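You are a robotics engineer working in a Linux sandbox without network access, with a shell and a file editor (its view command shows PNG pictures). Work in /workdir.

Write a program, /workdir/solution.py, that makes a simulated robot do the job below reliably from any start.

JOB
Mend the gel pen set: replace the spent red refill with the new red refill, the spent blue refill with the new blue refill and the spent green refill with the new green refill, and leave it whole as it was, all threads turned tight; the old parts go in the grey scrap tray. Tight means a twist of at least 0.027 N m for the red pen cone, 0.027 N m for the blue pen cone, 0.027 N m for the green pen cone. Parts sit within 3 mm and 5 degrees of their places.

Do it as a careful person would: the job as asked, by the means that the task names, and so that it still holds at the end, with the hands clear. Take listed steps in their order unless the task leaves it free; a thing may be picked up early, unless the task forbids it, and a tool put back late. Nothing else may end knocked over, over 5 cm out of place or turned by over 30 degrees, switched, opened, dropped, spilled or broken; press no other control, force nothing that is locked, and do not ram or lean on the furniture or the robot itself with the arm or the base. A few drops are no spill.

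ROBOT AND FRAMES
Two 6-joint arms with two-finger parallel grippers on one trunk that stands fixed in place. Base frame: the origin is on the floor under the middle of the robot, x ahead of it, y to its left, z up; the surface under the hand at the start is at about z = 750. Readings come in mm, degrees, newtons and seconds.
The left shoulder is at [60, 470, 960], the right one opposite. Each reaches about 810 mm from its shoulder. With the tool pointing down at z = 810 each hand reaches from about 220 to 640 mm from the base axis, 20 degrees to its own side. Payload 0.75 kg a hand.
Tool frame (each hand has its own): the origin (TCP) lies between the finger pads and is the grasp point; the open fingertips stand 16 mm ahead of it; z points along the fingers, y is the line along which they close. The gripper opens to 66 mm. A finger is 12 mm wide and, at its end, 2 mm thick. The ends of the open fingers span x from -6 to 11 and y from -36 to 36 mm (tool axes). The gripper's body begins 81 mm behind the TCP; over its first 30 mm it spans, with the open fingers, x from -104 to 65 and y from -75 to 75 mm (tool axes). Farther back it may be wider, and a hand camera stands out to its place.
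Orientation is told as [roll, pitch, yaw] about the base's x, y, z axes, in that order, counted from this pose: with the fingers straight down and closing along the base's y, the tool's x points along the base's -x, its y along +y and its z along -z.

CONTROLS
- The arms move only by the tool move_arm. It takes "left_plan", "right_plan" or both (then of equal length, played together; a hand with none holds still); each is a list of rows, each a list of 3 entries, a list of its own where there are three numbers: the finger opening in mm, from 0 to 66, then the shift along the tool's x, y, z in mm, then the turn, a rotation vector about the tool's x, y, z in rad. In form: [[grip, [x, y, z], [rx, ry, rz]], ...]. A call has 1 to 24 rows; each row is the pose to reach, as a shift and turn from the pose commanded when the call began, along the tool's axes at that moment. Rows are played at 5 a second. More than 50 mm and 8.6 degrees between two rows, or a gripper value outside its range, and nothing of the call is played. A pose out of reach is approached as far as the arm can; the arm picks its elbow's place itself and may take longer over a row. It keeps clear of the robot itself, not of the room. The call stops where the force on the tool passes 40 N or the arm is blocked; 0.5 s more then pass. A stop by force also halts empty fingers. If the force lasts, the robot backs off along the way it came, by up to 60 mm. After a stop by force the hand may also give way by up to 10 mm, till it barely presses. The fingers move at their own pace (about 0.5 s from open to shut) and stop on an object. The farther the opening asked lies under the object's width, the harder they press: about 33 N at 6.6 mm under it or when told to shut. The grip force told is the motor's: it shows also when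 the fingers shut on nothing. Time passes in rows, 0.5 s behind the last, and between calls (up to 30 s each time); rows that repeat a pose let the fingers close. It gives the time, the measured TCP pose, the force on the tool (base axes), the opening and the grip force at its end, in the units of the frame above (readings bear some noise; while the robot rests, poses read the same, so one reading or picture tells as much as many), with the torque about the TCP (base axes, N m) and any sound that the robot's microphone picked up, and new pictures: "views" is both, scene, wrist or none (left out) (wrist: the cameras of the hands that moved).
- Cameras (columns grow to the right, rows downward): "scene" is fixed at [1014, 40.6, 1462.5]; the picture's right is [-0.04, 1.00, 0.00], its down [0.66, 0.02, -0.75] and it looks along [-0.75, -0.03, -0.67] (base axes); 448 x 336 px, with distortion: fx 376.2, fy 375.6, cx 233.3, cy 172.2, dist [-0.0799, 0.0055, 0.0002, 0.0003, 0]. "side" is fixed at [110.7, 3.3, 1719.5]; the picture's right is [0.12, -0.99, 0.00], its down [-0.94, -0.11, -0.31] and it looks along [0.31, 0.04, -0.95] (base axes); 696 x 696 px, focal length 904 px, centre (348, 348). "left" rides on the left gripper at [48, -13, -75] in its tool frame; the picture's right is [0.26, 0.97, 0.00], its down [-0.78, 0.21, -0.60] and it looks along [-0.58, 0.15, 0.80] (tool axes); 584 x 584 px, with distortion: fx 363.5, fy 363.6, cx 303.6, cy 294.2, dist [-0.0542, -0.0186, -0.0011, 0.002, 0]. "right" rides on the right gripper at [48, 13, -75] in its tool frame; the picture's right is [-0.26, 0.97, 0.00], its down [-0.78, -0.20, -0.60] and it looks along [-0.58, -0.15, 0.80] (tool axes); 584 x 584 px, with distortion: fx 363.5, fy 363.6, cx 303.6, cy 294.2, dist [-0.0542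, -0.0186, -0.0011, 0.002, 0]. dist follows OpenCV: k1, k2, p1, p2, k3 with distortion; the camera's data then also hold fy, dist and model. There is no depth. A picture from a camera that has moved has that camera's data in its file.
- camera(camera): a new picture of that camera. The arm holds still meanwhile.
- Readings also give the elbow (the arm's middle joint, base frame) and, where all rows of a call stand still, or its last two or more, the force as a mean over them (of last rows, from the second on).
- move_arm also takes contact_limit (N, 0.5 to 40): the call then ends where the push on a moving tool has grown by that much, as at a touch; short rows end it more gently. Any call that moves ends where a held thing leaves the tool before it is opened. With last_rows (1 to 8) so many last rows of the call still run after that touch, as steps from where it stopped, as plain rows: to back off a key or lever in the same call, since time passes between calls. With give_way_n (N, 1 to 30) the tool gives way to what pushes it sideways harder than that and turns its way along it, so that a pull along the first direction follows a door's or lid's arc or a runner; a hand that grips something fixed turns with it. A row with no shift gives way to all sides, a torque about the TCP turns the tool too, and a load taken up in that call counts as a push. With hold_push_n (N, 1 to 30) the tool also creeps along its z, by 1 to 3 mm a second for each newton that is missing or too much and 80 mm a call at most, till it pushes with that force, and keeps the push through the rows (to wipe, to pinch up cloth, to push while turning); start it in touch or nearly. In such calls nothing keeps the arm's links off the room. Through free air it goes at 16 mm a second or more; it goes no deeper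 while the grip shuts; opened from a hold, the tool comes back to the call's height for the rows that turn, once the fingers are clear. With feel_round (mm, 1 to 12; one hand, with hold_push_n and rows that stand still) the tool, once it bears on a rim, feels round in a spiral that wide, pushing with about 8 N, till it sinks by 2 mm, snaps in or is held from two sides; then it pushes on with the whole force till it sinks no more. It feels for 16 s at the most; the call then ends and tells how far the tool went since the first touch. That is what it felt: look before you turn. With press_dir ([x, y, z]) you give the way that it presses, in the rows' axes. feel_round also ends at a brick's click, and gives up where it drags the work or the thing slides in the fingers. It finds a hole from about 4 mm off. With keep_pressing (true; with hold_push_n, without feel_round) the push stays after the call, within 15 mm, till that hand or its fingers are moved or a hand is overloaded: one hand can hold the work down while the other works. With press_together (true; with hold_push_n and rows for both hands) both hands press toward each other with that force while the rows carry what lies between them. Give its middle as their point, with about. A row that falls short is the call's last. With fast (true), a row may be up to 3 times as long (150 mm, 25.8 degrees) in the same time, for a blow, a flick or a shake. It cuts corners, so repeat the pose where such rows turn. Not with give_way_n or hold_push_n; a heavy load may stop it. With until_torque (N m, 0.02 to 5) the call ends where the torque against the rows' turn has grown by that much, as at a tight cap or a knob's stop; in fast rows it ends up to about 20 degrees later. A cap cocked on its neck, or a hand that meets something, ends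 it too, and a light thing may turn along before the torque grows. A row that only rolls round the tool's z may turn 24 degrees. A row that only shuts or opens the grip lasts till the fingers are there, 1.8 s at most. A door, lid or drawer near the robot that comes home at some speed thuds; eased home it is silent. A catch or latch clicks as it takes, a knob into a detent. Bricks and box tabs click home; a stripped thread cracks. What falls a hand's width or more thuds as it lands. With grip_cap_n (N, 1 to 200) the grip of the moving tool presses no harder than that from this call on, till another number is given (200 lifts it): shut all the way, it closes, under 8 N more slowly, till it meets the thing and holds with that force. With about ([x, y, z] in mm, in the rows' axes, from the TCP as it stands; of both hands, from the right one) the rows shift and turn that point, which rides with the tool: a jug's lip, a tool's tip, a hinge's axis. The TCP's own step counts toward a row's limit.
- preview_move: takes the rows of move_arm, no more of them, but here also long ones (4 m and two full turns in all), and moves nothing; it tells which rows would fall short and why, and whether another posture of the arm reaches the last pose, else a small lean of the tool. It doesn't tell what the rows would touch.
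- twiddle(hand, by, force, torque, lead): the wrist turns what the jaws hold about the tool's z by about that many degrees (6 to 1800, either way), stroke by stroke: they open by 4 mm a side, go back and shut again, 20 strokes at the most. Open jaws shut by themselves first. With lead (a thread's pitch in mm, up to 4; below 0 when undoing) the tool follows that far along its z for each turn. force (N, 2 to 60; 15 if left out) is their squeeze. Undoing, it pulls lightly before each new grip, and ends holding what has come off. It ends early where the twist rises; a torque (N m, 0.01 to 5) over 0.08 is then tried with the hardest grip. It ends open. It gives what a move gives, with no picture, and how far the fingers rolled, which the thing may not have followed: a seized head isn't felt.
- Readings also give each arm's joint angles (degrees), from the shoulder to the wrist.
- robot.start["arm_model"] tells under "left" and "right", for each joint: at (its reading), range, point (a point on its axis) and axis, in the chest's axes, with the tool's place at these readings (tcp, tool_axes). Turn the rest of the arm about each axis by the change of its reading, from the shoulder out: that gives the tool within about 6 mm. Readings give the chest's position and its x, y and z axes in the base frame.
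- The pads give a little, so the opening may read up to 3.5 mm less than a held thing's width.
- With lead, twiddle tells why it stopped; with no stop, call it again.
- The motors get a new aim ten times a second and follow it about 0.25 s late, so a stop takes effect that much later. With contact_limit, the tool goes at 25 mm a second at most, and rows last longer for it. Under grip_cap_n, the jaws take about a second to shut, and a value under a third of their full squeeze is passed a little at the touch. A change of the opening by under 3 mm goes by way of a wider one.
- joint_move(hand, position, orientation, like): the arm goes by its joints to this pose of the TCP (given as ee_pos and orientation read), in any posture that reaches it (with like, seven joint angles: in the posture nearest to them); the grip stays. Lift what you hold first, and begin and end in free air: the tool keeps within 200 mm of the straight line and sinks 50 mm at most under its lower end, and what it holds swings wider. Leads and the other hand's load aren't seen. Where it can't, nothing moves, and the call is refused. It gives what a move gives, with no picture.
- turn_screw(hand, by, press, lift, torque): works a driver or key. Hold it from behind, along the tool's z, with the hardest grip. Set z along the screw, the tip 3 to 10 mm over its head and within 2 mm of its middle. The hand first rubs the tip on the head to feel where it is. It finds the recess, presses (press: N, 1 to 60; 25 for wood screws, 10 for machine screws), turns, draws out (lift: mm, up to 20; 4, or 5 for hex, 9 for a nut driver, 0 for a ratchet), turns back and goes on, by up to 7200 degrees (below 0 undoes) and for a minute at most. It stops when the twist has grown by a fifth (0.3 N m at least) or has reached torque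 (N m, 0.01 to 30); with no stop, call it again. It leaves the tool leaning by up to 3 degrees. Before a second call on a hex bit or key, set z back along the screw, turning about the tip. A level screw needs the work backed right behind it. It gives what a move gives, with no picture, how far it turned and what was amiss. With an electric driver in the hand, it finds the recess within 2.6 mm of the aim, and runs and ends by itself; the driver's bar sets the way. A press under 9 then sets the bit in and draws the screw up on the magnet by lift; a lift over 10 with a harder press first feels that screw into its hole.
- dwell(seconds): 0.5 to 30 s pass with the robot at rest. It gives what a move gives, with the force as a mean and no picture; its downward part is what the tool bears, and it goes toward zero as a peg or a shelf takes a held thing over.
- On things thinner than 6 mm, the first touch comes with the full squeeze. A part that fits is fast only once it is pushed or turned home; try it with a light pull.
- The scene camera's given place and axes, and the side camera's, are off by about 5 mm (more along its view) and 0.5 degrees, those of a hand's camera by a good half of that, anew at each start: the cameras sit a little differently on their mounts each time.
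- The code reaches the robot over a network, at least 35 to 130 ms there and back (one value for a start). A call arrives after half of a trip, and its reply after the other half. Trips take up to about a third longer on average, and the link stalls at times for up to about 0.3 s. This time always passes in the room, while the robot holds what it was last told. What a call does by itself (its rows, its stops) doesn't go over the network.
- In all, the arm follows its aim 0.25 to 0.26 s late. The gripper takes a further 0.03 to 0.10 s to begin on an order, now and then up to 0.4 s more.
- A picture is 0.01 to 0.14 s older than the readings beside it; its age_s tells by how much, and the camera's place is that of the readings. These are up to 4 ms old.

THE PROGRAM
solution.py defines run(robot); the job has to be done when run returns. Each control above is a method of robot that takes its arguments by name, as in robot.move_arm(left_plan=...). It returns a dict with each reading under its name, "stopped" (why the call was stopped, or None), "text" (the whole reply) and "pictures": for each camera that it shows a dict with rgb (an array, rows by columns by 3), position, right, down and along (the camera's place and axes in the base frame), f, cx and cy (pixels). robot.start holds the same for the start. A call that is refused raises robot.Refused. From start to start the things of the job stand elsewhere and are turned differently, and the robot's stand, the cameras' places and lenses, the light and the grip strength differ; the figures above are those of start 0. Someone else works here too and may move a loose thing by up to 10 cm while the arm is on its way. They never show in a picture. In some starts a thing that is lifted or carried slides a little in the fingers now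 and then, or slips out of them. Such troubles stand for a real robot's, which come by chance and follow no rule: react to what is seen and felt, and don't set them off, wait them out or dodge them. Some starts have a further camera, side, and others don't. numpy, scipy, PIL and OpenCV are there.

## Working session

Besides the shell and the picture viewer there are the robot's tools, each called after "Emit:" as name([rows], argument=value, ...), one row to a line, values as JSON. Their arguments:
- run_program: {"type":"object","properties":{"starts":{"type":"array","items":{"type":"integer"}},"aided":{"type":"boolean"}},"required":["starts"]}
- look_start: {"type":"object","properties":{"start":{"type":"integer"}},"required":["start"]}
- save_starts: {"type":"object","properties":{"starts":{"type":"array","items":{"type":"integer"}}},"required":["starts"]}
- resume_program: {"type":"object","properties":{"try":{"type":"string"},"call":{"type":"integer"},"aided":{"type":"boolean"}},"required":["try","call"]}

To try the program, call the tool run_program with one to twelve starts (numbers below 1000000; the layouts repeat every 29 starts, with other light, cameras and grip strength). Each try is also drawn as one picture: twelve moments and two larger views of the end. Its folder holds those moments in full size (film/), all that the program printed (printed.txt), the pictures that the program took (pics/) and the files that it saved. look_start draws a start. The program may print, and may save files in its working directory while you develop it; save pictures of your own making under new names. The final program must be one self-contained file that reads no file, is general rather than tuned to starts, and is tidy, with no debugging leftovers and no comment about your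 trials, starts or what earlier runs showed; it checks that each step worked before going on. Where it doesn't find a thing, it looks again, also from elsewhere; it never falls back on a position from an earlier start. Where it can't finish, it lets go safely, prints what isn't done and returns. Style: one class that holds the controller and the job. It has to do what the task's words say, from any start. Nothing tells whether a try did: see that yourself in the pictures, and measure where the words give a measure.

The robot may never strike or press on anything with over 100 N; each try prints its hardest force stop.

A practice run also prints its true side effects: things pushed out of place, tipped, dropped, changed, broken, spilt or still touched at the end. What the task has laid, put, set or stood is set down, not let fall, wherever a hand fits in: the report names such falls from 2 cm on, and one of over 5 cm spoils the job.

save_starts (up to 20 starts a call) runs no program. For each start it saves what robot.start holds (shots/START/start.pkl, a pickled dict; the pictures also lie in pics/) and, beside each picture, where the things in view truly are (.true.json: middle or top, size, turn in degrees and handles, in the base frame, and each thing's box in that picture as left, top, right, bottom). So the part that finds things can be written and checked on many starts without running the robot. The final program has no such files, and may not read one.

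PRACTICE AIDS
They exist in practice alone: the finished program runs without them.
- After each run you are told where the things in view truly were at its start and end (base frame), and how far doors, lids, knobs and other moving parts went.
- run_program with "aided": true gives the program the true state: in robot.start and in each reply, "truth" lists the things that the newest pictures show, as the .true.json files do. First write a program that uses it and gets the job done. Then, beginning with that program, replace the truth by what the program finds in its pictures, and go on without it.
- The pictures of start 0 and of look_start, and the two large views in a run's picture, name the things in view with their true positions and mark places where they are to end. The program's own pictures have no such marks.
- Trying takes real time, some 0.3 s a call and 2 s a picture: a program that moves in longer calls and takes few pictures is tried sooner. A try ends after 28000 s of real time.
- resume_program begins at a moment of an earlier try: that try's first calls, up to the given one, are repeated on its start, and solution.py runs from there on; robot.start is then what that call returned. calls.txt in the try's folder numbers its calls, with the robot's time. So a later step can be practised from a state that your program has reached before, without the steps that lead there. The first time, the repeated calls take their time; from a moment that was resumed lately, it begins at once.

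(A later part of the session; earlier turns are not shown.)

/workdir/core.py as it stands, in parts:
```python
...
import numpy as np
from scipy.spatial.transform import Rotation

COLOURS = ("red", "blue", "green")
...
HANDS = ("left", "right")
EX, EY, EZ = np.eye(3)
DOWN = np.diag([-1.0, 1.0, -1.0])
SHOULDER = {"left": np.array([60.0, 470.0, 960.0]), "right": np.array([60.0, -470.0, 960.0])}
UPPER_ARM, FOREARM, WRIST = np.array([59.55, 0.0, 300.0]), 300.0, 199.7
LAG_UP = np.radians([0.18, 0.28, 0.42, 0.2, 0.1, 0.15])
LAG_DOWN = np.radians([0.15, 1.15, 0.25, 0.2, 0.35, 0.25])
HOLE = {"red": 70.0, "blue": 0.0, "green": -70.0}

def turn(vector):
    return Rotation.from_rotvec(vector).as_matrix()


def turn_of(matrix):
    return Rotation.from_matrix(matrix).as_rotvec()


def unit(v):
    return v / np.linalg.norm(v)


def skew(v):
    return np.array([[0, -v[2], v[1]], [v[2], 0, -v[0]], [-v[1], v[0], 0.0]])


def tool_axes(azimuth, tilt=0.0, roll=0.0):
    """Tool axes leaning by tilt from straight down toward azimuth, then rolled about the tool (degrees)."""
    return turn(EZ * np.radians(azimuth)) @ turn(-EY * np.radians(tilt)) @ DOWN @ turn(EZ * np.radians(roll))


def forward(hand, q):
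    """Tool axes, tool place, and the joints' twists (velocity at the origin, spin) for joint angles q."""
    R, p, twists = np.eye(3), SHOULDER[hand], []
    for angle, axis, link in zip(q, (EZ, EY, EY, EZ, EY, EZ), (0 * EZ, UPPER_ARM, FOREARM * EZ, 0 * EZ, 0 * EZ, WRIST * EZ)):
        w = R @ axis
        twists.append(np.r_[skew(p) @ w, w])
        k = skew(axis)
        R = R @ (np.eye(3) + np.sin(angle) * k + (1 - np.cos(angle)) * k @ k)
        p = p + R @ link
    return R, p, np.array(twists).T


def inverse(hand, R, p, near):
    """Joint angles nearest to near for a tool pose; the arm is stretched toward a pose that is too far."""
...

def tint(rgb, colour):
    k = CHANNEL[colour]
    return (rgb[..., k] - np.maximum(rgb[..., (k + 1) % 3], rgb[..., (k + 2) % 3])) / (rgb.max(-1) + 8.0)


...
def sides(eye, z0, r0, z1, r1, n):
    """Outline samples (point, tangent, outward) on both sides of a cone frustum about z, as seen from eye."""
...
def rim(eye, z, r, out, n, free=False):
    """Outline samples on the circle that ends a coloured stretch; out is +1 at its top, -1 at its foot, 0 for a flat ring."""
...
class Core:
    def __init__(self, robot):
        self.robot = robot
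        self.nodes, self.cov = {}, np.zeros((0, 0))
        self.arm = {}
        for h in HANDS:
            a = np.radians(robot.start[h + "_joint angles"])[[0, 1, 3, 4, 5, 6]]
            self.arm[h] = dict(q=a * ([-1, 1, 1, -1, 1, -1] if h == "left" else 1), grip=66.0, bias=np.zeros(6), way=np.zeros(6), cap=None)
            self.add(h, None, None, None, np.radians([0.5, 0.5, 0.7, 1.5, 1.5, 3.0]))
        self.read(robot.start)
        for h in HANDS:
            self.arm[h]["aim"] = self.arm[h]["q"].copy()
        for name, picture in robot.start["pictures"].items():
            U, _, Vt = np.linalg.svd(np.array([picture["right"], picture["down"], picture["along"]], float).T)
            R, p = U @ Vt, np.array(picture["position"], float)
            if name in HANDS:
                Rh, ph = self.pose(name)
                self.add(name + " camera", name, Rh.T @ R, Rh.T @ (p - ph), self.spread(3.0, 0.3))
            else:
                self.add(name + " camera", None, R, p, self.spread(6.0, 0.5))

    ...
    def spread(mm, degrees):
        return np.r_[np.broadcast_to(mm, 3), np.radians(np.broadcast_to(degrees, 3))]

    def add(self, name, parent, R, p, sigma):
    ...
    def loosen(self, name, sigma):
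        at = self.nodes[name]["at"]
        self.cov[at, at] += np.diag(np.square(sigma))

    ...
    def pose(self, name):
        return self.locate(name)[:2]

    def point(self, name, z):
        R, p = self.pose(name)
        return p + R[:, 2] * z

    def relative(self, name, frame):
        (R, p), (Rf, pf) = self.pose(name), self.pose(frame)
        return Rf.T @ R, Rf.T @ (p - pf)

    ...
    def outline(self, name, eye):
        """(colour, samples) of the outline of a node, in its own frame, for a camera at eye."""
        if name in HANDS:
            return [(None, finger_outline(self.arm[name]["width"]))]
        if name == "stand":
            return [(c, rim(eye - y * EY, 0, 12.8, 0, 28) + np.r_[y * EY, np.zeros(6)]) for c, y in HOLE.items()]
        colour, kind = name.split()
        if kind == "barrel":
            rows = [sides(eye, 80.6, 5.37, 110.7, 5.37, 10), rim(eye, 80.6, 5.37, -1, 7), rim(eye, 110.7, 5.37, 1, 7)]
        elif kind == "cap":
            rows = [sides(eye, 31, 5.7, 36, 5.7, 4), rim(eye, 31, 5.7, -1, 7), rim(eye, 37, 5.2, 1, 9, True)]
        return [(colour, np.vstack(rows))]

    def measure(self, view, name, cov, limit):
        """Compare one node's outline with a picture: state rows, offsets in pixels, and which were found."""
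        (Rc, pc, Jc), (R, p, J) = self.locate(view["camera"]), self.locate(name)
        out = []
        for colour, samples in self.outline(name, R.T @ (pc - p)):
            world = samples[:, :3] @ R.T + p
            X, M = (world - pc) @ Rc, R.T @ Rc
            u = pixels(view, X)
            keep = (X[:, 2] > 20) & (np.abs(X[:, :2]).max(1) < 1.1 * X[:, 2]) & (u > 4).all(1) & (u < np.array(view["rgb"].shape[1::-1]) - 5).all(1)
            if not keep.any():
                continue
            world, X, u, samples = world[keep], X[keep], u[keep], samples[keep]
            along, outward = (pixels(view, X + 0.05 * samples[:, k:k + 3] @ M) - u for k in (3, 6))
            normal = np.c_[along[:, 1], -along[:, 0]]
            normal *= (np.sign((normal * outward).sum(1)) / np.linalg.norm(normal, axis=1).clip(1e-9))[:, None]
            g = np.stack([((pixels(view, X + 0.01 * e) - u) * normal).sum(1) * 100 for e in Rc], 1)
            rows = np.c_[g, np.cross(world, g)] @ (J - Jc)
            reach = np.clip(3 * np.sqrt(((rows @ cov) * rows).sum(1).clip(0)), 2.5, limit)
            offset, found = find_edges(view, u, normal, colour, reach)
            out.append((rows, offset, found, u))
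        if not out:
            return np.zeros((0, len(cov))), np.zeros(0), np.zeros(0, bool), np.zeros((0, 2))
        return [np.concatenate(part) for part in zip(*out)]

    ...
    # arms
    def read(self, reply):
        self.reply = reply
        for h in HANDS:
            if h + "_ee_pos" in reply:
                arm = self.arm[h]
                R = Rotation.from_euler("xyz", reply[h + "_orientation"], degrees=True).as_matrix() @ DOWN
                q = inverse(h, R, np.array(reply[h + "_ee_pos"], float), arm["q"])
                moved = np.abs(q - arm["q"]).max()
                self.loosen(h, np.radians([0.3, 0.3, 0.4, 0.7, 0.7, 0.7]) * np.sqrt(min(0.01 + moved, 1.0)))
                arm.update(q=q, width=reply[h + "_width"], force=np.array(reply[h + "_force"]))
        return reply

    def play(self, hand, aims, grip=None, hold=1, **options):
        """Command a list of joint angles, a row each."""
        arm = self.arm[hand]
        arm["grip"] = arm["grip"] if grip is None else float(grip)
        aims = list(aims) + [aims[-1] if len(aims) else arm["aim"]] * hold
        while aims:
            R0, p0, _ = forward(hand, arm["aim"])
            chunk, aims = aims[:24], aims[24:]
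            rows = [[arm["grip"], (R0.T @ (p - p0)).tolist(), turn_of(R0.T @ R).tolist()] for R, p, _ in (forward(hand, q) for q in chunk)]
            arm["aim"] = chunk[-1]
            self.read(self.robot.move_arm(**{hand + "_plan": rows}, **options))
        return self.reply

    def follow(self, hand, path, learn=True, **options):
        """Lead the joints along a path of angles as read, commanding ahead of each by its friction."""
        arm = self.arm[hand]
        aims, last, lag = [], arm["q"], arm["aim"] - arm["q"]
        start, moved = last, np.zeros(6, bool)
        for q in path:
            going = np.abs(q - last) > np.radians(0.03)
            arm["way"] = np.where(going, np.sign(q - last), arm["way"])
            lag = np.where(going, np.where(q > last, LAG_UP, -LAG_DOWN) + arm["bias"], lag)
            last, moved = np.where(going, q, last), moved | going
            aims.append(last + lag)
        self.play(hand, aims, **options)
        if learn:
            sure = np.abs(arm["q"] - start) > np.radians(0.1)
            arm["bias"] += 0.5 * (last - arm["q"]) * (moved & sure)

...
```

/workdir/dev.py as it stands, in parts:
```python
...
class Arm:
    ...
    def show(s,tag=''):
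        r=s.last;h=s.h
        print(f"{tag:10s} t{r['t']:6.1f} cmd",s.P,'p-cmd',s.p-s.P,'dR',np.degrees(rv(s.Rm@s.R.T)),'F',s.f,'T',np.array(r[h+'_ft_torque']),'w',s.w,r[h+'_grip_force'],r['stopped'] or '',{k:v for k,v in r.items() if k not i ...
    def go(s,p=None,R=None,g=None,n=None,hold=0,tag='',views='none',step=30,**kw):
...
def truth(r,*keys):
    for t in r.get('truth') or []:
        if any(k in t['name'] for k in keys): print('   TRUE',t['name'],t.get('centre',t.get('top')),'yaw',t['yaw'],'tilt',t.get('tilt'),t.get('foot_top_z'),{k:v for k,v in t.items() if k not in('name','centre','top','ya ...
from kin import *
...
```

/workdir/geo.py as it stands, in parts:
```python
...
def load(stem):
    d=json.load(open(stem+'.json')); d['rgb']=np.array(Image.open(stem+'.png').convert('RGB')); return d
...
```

View /workdir/m.png

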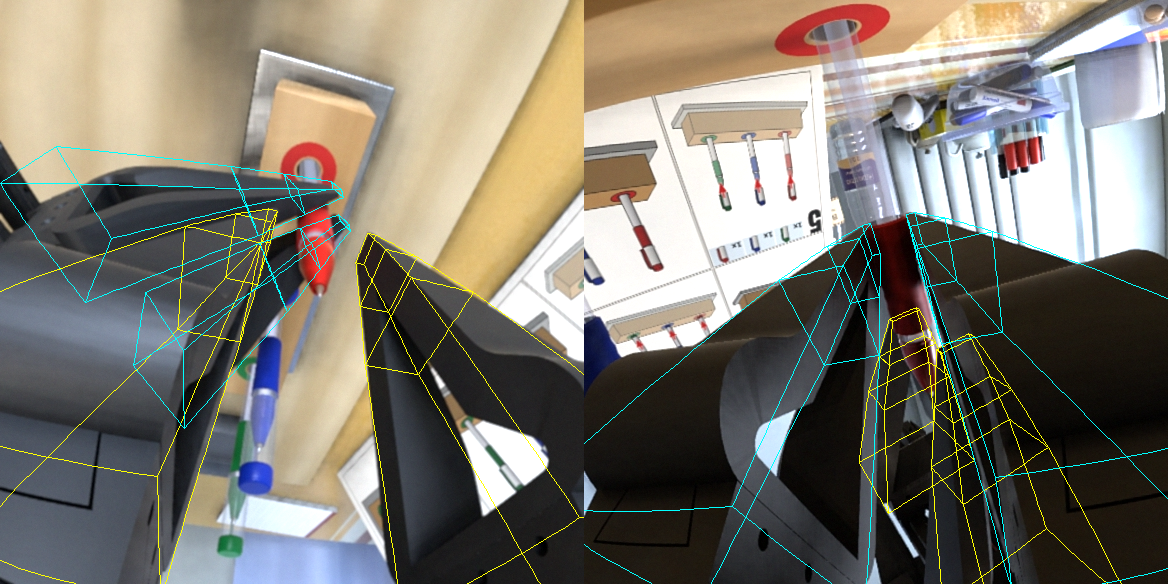

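```bash
cd /workdir && python3 - <<'EOF'
s=open('core.py').read()
s=s.replace("from scipy.spatial.transform import Rotation","from scipy.spatial import ConvexHull\nfrom scipy.spatial.transform import Rotation")
s=s.replace('''HOLE = {''','''READING_SIGN = {"left": np.array([-1, 1, 1, -1, 1, -1]), "right": np.ones(6)}
FINGER = ConvexHull([[x, y, z] for z, xs, ys in ((16.5, (-1.5, 9), (0, 2.5)), (1.8, (-6.3, 12.5), (1.2, 9.5)), (-14, (-12, 15), (2.6, 17)),
                                               (-62, (-22, 20), (7, 40))) for x in xs for y in ys]).equations
HOLE = {''')
s=s.replace('''def tint(rgb''','''def azimuth_of(v):
    return np.degrees(np.arctan2(v[1], v[0]))


def tint(rgb''')
s=s.replace('''            a = np.radians(robot.start[h + "_joint angles"])[[0, 1, 3, 4, 5, 6]]
            self.arm[h] = dict(q=a * ([-1, 1, 1, -1, 1, -1] if h == "left" else 1), grip=66.0, bias=np.zeros(6), way=np.zeros(6), cap=None)''','''            self.arm[h] = dict(q=np.zeros(6), grip=66.0, bias=np.zeros(6))''')
s=s.replace('''            rows = [sides(eye, 31, 5.7, 36, 5.7, 4), rim(eye, 31, 5.7, -1, 7), rim(eye, 37, 5.2, 1, 9, True)]
''','''            rows = [sides(eye, 31, 5.7, 36, 5.7, 4), rim(eye, 31, 5.7, -1, 7), rim(eye, 37, 5.2, 1, 9, True)]
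        elif kind == "cone":
            rows = [sides(eye, 0.5, 4.8, 7, 4.8, 5), sides(eye, 9, 4.45, 18.5, 1.9, 7), rim(eye, 0, 4.8, -1, 9)]
''')
s=s.replace('''    def measure(self''','''    def hidden(self, eye, points):
        """Which points lie behind a finger as seen from eye."""
        behind = np.zeros(len(points), bool)
        for hand in HANDS:
            R, p = self.pose(hand)
            for side in (1, -1):
                axes = R * [1, side, 1]
                start = FINGER[:, :3] @ ((eye - p) @ axes - EY * self.arm[hand]["width"] / 2) + FINGER[:, 3] - 0.3
                rate = (points - eye) @ axes @ FINGER[:, :3].T + 1e-9
                behind |= np.where(rate < 0, -start / rate, 0).max(1) < np.where(rate > 0, -start / rate, 1).min(1).clip(max=1)
        return behind

    def measure(self''')
s=s.replace('''            if not keep.any():''','''            if colour:
                keep &= ~self.hidden(pc, world)
            if not keep.any():''')
i=s.index("    # arms")
s=s[:i]+'''    # arms
    def read(self, reply):
        self.reply = reply
        for h in HANDS:
            if h + "_ee_pos" in reply:
                arm = self.arm[h]
                R = Rotation.from_euler("xyz", reply[h + "_orientation"], degrees=True).as_matrix() @ DOWN
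                joints = np.radians(reply[h + "_joint angles"])[[0, 1, 3, 4, 5, 6]] * READING_SIGN[h]
                q = inverse(h, R, np.array(reply[h + "_ee_pos"], float), joints)
                moved = np.abs(q - arm["q"]).max() if arm["q"].any() else 0.0
                self.loosen(h, np.radians([0.3, 0.3, 0.4, 0.7, 0.7, 0.7]) * np.sqrt(min(0.01 + moved, 1.0)))
                arm.update(q=q, width=reply[h + "_width"], force=np.array(reply[h + "_force"]))
        return reply

    def play(self, hand, aims, grip=None, **options):
        """Command joint angles, a row each, with one opening for all rows or one for each."""
        arm = self.arm[hand]
        grips = np.broadcast_to(arm["grip"] if grip is None else grip, len(aims))
        for k in range(0, len(aims), 24):
            R0, p0, _ = forward(hand, arm["aim"])
            rows = []
            for arm["aim"], arm["grip"] in zip(aims[k:k + 24], grips[k:]):
                R, p, _ = forward(hand, arm["aim"])
                rows.append([float(arm["grip"]), (R0.T @ (p - p0)).tolist(), turn_of(R0.T @ R).tolist()])
            self.read(self.robot.move_arm(**{hand + "_plan": rows}, **options))
        return self.reply

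    def grip(self, hand, opening, **options):
        self.play(hand, [self.arm[hand]["aim"]] * 2, opening, **options)
        return self.arm[hand]["width"]

    def follow(self, hand, path, learn=True, **options):
        """Lead the joints along a path of true angles, commanding ahead of each by its friction."""
        arm = self.arm[hand]
        aims, last, lag, moved = [], arm["q"], arm["aim"] - arm["q"], np.zeros(6, bool)
        for q in np.array(path) - self.nodes[hand]["dq"]:
            going = np.abs(q - last) > np.radians(0.04)
            lag = np.where(going, np.where(q > last, LAG_UP, -LAG_DOWN) + arm["bias"], lag)
            last, moved = np.where(going, q, last), moved | going
            aims.append(last + lag)
        self.play(hand, self.spaced(hand, aims) + aims[-1:], **options)
        if learn:
            arm["bias"] = np.clip(arm["bias"] + 0.6 * (last - arm["q"]) * moved, -0.02, 0.02)

    def spaced(self, hand, aims):
        """The aims, with rows put in where one would step too far."""
        out, last = [], self.arm[hand]["aim"]
        for q in aims:
            (R0, p0, _), (R, p, _) = forward(hand, last), forward(hand, q)
            n = int(max(np.linalg.norm(p - p0) / 44, np.degrees(np.linalg.norm(turn_of(R0.T @ R))) / 7.6)) + 1
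            out += list(np.linspace(last, q, n + 1)[1:])
            last = q
        return out

    def joints(self, hand):
        return self.arm[hand]["q"] + self.nodes[hand]["dq"]

    def line(self, hand, q, R, p, step=25.0):
        """Joint angles that lead the tool from the posture q straight to a pose."""
        R0, p0, _ = forward(hand, q)
        spin, path = turn_of(R @ R0.T), [q]
        n = int(max(np.linalg.norm(p - p0) / step, np.degrees(np.linalg.norm(spin)) / 6)) + 1
        for k in np.arange(1, n + 1) / n:
            path.append(inverse(hand, turn(spin * k) @ R0, p0 + (p - p0) * k, path[-1]))
        return path[1:]

    def move(self, hand, R, *places, step=30.0, **options):
        path = [self.joints(hand)]
        for p in places:
            path += self.line(hand, path[-1], R, p, step)
        self.follow(hand, path[1:], **options)

    def swing(self, hand, R, p, **options):
        """Change the posture by turning the wrist joints evenly while the tool point goes straight."""
        q0, goal = self.joints(hand), posture(hand, R, p)
        p0, path = forward(hand, q0)[1], []
        n = int(max(np.linalg.norm(p - p0) / 35, np.degrees(np.abs(goal - q0).max()) / 6)) + 1
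        for k in np.arange(1, n + 1) / n:
            q = q0 + (goal - q0) * k
            for _ in range(4):
                _, at, twists = forward(hand, q)
                J = (twists[:3] - skew(at) @ twists[3:])[:, :3]
                q[:3] += J.T @ np.linalg.solve(J @ J.T + 400 * np.eye(3), p0 + (p - p0) * k - at)
            path.append(q)
        self.follow(hand, path, **options)

    def nudge(self, hand, local, goal, axes, tolerance, tries=8):
        """Bring a point that rides with the tool to goal along the given axes, with the joints that stick least."""
        arm = self.arm[hand]
        for attempt in range(tries + 1):
            R, p, twists = forward(hand, self.joints(hand))
            at = p + R @ local
            miss = axes @ (goal - at)
            if np.linalg.norm(miss) < tolerance or attempt == tries:
                return np.linalg.norm(miss)
            J, ease = axes @ (twists[:3] - skew(at) @ twists[3:]), np.array([0.2, 0.0, 0.0, 1.0, 1.0, 0.0]) ** 2
            step = 0.8 * ease * (J.T @ np.linalg.solve((J * ease) @ J.T + 100 * np.eye(len(J)), miss))
            lag, way = arm["aim"] - arm["q"], np.sign(step) * (np.abs(step) > np.radians(0.03))
            edge = 0.6 * np.where(way > 0, LAG_UP, -LAG_DOWN) + arm["bias"]
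            self.play(hand, [arm["aim"] + step + np.where(way * (edge - lag) > 0, edge - lag, 0)] * 2)

    def settle(self, hand, R, local, goal, across=0.6, height=1.5):
        """Lower a point that rides with the tool to goal, coming down anew until its height is right; then centre it."""
        p = goal - R @ local
        for attempt in range(5):
            self.move(hand, R, *([p + 9 * EZ] if attempt or self.pose(hand)[1][2] < p[2] + 5 else []), p + 4 * EZ, p)
            Rn, pn = self.pose(hand)
            if abs((pn + Rn @ local - goal)[2]) < height:
                break
        return self.nudge(hand, local, goal, np.eye(3)[:2], across)
'''
s=s.replace('''def azimuth_of(v):''','''def posture(hand, R, p):
    """Joint angles for a tool pose with the wrist bent the usual way."""
    q = inverse(hand, R, p, np.zeros(6))
    q = q if q[4] > 0 else q * [1, 1, 1, 1, -1, 1] + [0, 0, 0, np.pi, 0, np.pi]
    return (q + np.pi) % (2 * np.pi) - np.pi


def azimuth_of(v):''')
open('core.py','w').write(s)
EOF
cat > dbg.py <<'EOF'
import numpy as np, cv2, pickle, time, sys
from PIL import Image
from core import *
np.set_printoptions(precision=2,suppress=True,linewidth=220)
LOG=open('log.txt','w',buffering=1)
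def log(*a): print(*a,file=LOG)
class Counter:
    def __init__(s,r): s.r=r; s.n=0; s.start=r.start; s.Refused=r.Refused
    def __getattr__(s,k):
        def f(**a):
            out=getattr(s.r,k)(**a); s.n+=1; return out
        return f
class Dbg:
    nfit=0
    def mark(s,label):
        log('MARK',label,'call',s.robot.n)
        d={k:v for k,v in s.__dict__.items() if k not in('robot','seen')}; d['reply']={k:v for k,v in s.reply.items() if k!='pictures'}
        pickle.dump((d,s.robot.n),open(f'state_{label}.pkl','wb'))
    @classmethod
    def resume(c,robot,run,label):
        s=c.__new__(c); d,n=pickle.load(open(f'/workdir/runs/{run}/state_{label}.pkl','rb')); s.__dict__.update(d); s.robot=Counter(robot); s.robot.n=n; return s
    def fit(s,sights):
        a=super().fit(sights); s.nfit+=1
        for view,_ in sights:
            im=cv2.resize(np.clip(view['rgb']*1.4,0,255).astype(np.uint8),None,fx=2,fy=2,interpolation=cv2.INTER_CUBIC)
            for v,name,(rows,off,found,u) in s.seen:
                if v is view:
                    for uu,o,f in zip(u,off,found): cv2.circle(im,tuple(np.int32(uu*2+1)),1,(255,255,0) if f and abs(o)<1 else (0,255,255),-1)
            Image.fromarray(im).save(f"fit{s.nfit:03d}_{view['camera'].split()[0]}.jpg",quality=85)
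        tot={}
        for v,name,m in s.seen: tot[name]=tot.get(name,0)+len(m[1])
        log(f'  fit{s.nfit:03d}',[v['camera'].split()[0] for v,_ in sights],', '.join(f'{k} {n}/{tot[k]}' for k,n in a.items() if tot[k]))
        if 'focus' in s.__dict__: s.tr(*s.focus)
        return a
    def tr(s,*keys):
        for t in s.reply.get('truth') or []:
            if any(k in t['name'] for k in keys):
                n=t['name'].replace(' pen',''); n=n if n in s.nodes else ' '.join(n.split()[1::-1]); e=''
                if n in s.nodes:
                    R,p=s.pose(n); e=f"est foot {p} tilt {np.degrees(R[:2,2])}"
                log('     TRUE',t['name'],t.get('centre',t.get('top')),'yaw',t['yaw'],'tilt',t.get('tilt'),t.get('foot_top_z'),e)
    def show(s,h,tag=''):
        a=s.arm[h];r=s.reply;R,p=s.pose(h)
        log(f"{s.robot.n:3d} {tag:7s}{h[0]} t{r['t']:6.1f} p",p.round(1),'lag',np.degrees(a['aim']-a['q']).round(1),'F',a['force'],'Tz',r[h+'_ft_torque'][2],'w',a['width'],r.get(h+'_grip_force'),r['stopped'] or '',
              {k:v for k,v in r.items() if k.replace('left_','').replace('right_','') not in ('t','ee_pos','orientation','force','ft_torque','width','grip_force','joint angles','elbow','chest position','chest axes','stopped','text','pictures','truth','mean force') and 'allow' not in k} or '')
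    def play(s,h,*a,**k):
        r=super().play(h,*a,**k); f=sys._getframe(1)
        while f.f_code.co_name in('follow',): f=f.f_back
        s.show(h,f.f_code.co_name); return r
    def nudge(s,*a,**k):
        r=super().nudge(*a,**k); log('    miss',round(r,2)); return r
EOF
cat > job.py <<'EOF'
from core import *

SIDE = {"left": 1, "right": -1}
OTHER = {"left": "right", "right": "left"}
REACH = 590.0


class Job(Core):
    def look(self, hands, names):
        return self.fit([(self.view(h), list(names) + ([h] if self.arm[h]["width"] > 60 else [])) for h in hands])

    def landmarks(self):
        return ["stand"] + [c + k for c in COLOURS for k in (" barrel", " cap") if self.nodes[c + k]["parent"] in ("stand", c + " barrel") + HANDS]

    def leaning(self, hand, azimuth, p, least=0.0):
        """The most upright tool axes, leaning toward azimuth, with which a hand reaches p."""
        for tilt in np.arange(least, 80):
            R = tool_axes(azimuth, tilt)
            if np.linalg.norm(p - R[:, 2] * WRIST - SHOULDER[hand]) < REACH:
                break
        return R

    def level(self, hand, p):
        """Tool axes for gripping an upright thing at p from the side."""
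        return tool_axes(azimuth_of(p - SHOULDER[hand]) + SIDE[hand] * 25, 82)

    def rest(self, hand, grip=None):
        self.swing(hand, tool_axes(-SIDE[hand] * 60), np.array([300.0, SIDE[hand] * 300.0, 1030.0]), grip=grip)

    def take(self, hand, name, height, force):
        """Shut the fingers on a part at a height along it; from now on it rides with the hand."""
        width = self.grip(hand, 0, grip_cap_n=force)
        R, p = self.relative(name, hand)
        at = (p + R[:, 2] * height) * [1, 0, 1]
        R = turn(np.cross(R[:, 2], unit(R[:, 2] * [1, 0, 1]))) @ R
        self.add(name, hand, R, at - R[:, 2] * height, self.spread(1.0, [1.0, 1.0, 0]))
        return width

    def hold(self, hand, colour):
        barrel, local = colour + " barrel", np.array([3.0, 0, 7.0])
        R = self.level(hand, self.point(barrel, 82))
        back = unit(R[:, 2] * [-1, -1, 0])
        self.swing(hand, R, self.point(barrel, 82) + back * 80 + 130 * EZ, grip=26)
        self.move(hand, R, self.point(barrel, 92) + back * 80, self.point(barrel, 92) + back * 45)
        self.look([hand], self.landmarks())
        self.move(hand, R, self.point(barrel, 82) - R @ local, step=15)
        self.look([hand], self.landmarks())
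        self.nudge(hand, local, self.point(barrel, 82), R.T[1:2], 0.5)
        self.take(hand, barrel, 82, 200)

    def unhold(self, hand, colour):
        self.grip(hand, 26)
        self.add(colour + " barrel", "stand", np.eye(3), np.array([0, HOLE[colour], -37.0]), self.spread([0.7, 0.7, 0.1], [0.5, 0.5, 0]))

    def come_over(self, hand, R, name, height, names, across=0.6):
        """Bring the open fingertips from above round an upright part, to a height along it."""
        local = np.array([0.0, 0, 14.0])
        self.move(hand, R, self.point(name, height + 35) - R @ local, grip=24)
        self.look([hand], names)
        self.settle(hand, R, local, self.point(name, height), 2.0, 2.5)
        self.look([hand], names)
        R0, p0 = self.pose(hand)
        if abs((p0 + R0 @ local - self.point(name, height))[2]) > 1.3:
            self.settle(hand, R, local, self.point(name, height), across, 1.3)
        else:
            self.nudge(hand, local, self.point(name, height), np.eye(3)[:2], across)

    def park(self, hand, name, spot):
        R, p = self.pose(hand)
        Rp, pp = self.relative(name, hand)
        R = turn(np.cross((R @ Rp)[:, 2], EZ)) @ R
        at = spot - R @ pp
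        self.move(hand, R, np.r_[p[:2], max(p[2], 945)], np.r_[at[:2], 945], at + 25 * EZ)
        self.look([hand], [name])
        Rp, pp = self.relative(name, hand)
        R = turn(np.cross((R @ Rp)[:, 2], EZ)) @ R
        at = spot - R @ pp
        self.move(hand, R, at + 8 * EZ, at - 4 * EZ, step=5, learn=False)
        self.look([hand], [name])
        self.add(name, None, np.eye(3), np.r_[self.pose(name)[1][:2], spot[2]], self.spread([1.5, 1.5, 0.5], 0))
        self.grip(hand, 24)
        self.move(hand, R, at + 45 * EZ)
        self.look([hand], [name])
        self.move(hand, R, np.r_[at[:2], 960])

    def stroke(self, hand, degrees, force):
        """Grip, roll the wrist, let go and roll back."""
        aim = self.arm[hand]["aim"]
        there = list(np.linspace(aim, aim + np.radians([0, 0, 0, 0, 0, degrees]), int(np.ceil(abs(degrees) / 22.5)) + 1))
        self.play(hand, there[:1] + there + there[-1:], 0, grip_cap_n=force)

    def roll(self, hand, degrees, grip):
        aim = self.arm[hand]["aim"]
        there = list(np.linspace(aim, aim + np.radians([0, 0, 0, 0, 0, degrees]), int(np.ceil(abs(degrees) / 22.5)) + 1))
        self.play(hand, there, grip)
EOF
cat > solution.py <<'EOF'
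import sys; sys.path.insert(0,'/workdir')
from dbg import *
from job import *
class X(Dbg,Job): pass
def run(robot):
    s=X(Counter(robot)); sp=s.spread; yc=-70.
    s.add('stand',None,np.eye(3),np.array([460.,yc,804]),sp(0,0))
    for c,y in HOLE.items():
        s.add(c+' barrel','stand',np.eye(3),np.array([0,y,-37.]),sp([.1,.1,.1],[.3,.3,0]))
        s.add(c+' cap',c+' barrel',np.eye(3),111*EZ,sp(0,0)); s.add(c+' cone',c+' barrel',np.eye(3),113*EZ,sp(0,0))
    s.move('left',tool_axes(-20,10),np.array([380.,yc+120,1000])); s.look(['left'],s.landmarks()); s.rest('left')
    s.move('right',tool_axes(30,20),np.array([380.,yc-80,980])); s.look(['right'],s.landmarks())
    s.focus=['red pen']
    W,H='left','right'
    s.hold(H,'red'); s.look([H],s.landmarks()); s.mark('held')
    R=s.leaning(W,-70,s.point('red cap',65))
    s.swing(W,R,s.point('red cap',110)+[-40,60,0],grip=24)
    s.come_over(W,R,'red cap',22,s.landmarks())
    s.take(W,'red cap',22,200); s.look([W,H],s.landmarks())
    R0,p=s.pose(W); s.move(W,R,p+30*EZ,step=6,learn=False); s.look([W,H],s.landmarks()+['red cone'])
    s.park(W,'red cap',np.array([272.,yc+225,759])); s.mark('uncapped')
    s.move(W,R,s.point('red cone',70)+[-20,30,0])
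    s.come_over(W,R,'red cone',6,s.landmarks()+['red cone']); s.look([W,H],s.landmarks()+['red cone']); s.mark('atcone')
    s.roll(W,70,16)
    for k in range(12):
        s.stroke(W,-140,12); s.view(H); s.tr('red pen cone','red pen barrel'); s.roll(W,140,16)
    s.mark('stroked')
EOF
python3 -c "import job"
```

```text
(no output)
```

Emit:
run_program(starts=[1], aided=true)

```text
start 1: the program ran to its end; ended at 147 s after 94 calls; force stops 0; side effects: gel red is still touched; gel red cone is still touched; picture: runs/015_start1/film.png
truly, at the start (base frame, mm): red pen barrel middle [460.0, 0.0, 827.0], turned -90.0 degrees; new red refill middle [400.0, 100.0, 823.0], turned -90.0 degrees; blue pen barrel middle [460.0, -70.0, 827.0], turned -90.0 degrees; new blue refill middle [400.0, 200.0, 823.0], turned -90.0 degrees; green pen barrel middle [460.0, -140.0, 827.0], turned -90.0 degrees; new green refill middle [400.0, 150.0, 823.0], turned -90.0 degrees; red pen cone middle [460.0, 0.0, 890.0], turned -90.0 degrees; red pen cap middle [460.0, -1.0, 897.0], turned -90.0 degrees; blue pen cone middle [460.0, -70.0, 890.0], turned -90.0 degrees; blue pen cap middle [460.0, -72.0, 897.0], turned -90.0 degrees; green pen cone middle [460.0, -140.0, 890.0], turned -90.0 degrees; green pen cap middle [460.0, -141.0, 897.0], turned -90.0 degrees; spent red refill middle [460.0, 0.0, 839.0], turned -90.0 degrees; spent green refill middle [460.0, -140.0, 839.0], turned -90.0 degrees; grey scrap tray top [390.0, -305.0, 763.0], turned -90.0 degrees; gel pen work board middle [400.0, -70.0, 774.0], turned -90.0 degrees
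truly, at the end (base frame, mm): red pen barrel middle [457.0, 4.0, 828.0], turned -83.0 degrees; new red refill middle [400.0, 100.0, 823.0], turned -90.0 degrees; blue pen barrel middle [459.0, -67.0, 827.0], turned -90.0 degrees; new blue refill middle [400.0, 200.0, 823.0], turned -90.0 degrees; green pen barrel middle [460.0, -137.0, 827.0], turned -89.0 degrees; new green refill middle [400.0, 150.0, 823.0], turned -90.0 degrees; red pen cone middle [458.0, 5.0, 893.0], turned -165.0 degrees; red pen cap middle [273.0, 152.0, 777.0], turned -88.0 degrees; blue pen cone middle [459.0, -67.0, 890.0], turned -90.0 degrees; blue pen cap middle [459.0, -68.0, 897.0], turned -90.0 degrees; green pen cap middle [460.0, -138.0, 897.0], turned -89.0 degrees; spent red refill middle [458.0, 3.0, 839.0], turned -83.0 degrees; spent blue refill middle [459.0, -67.0, 839.0], turned -90.0 degrees; grey scrap tray top [390.0, -305.0, 763.0], turned -90.0 degrees; pen stand middle [459.0, -66.0, 781.0], turned -89.0 degrees; gel pen work board middle [400.0, -70.0, 774.0], turned -90.0 degrees
```

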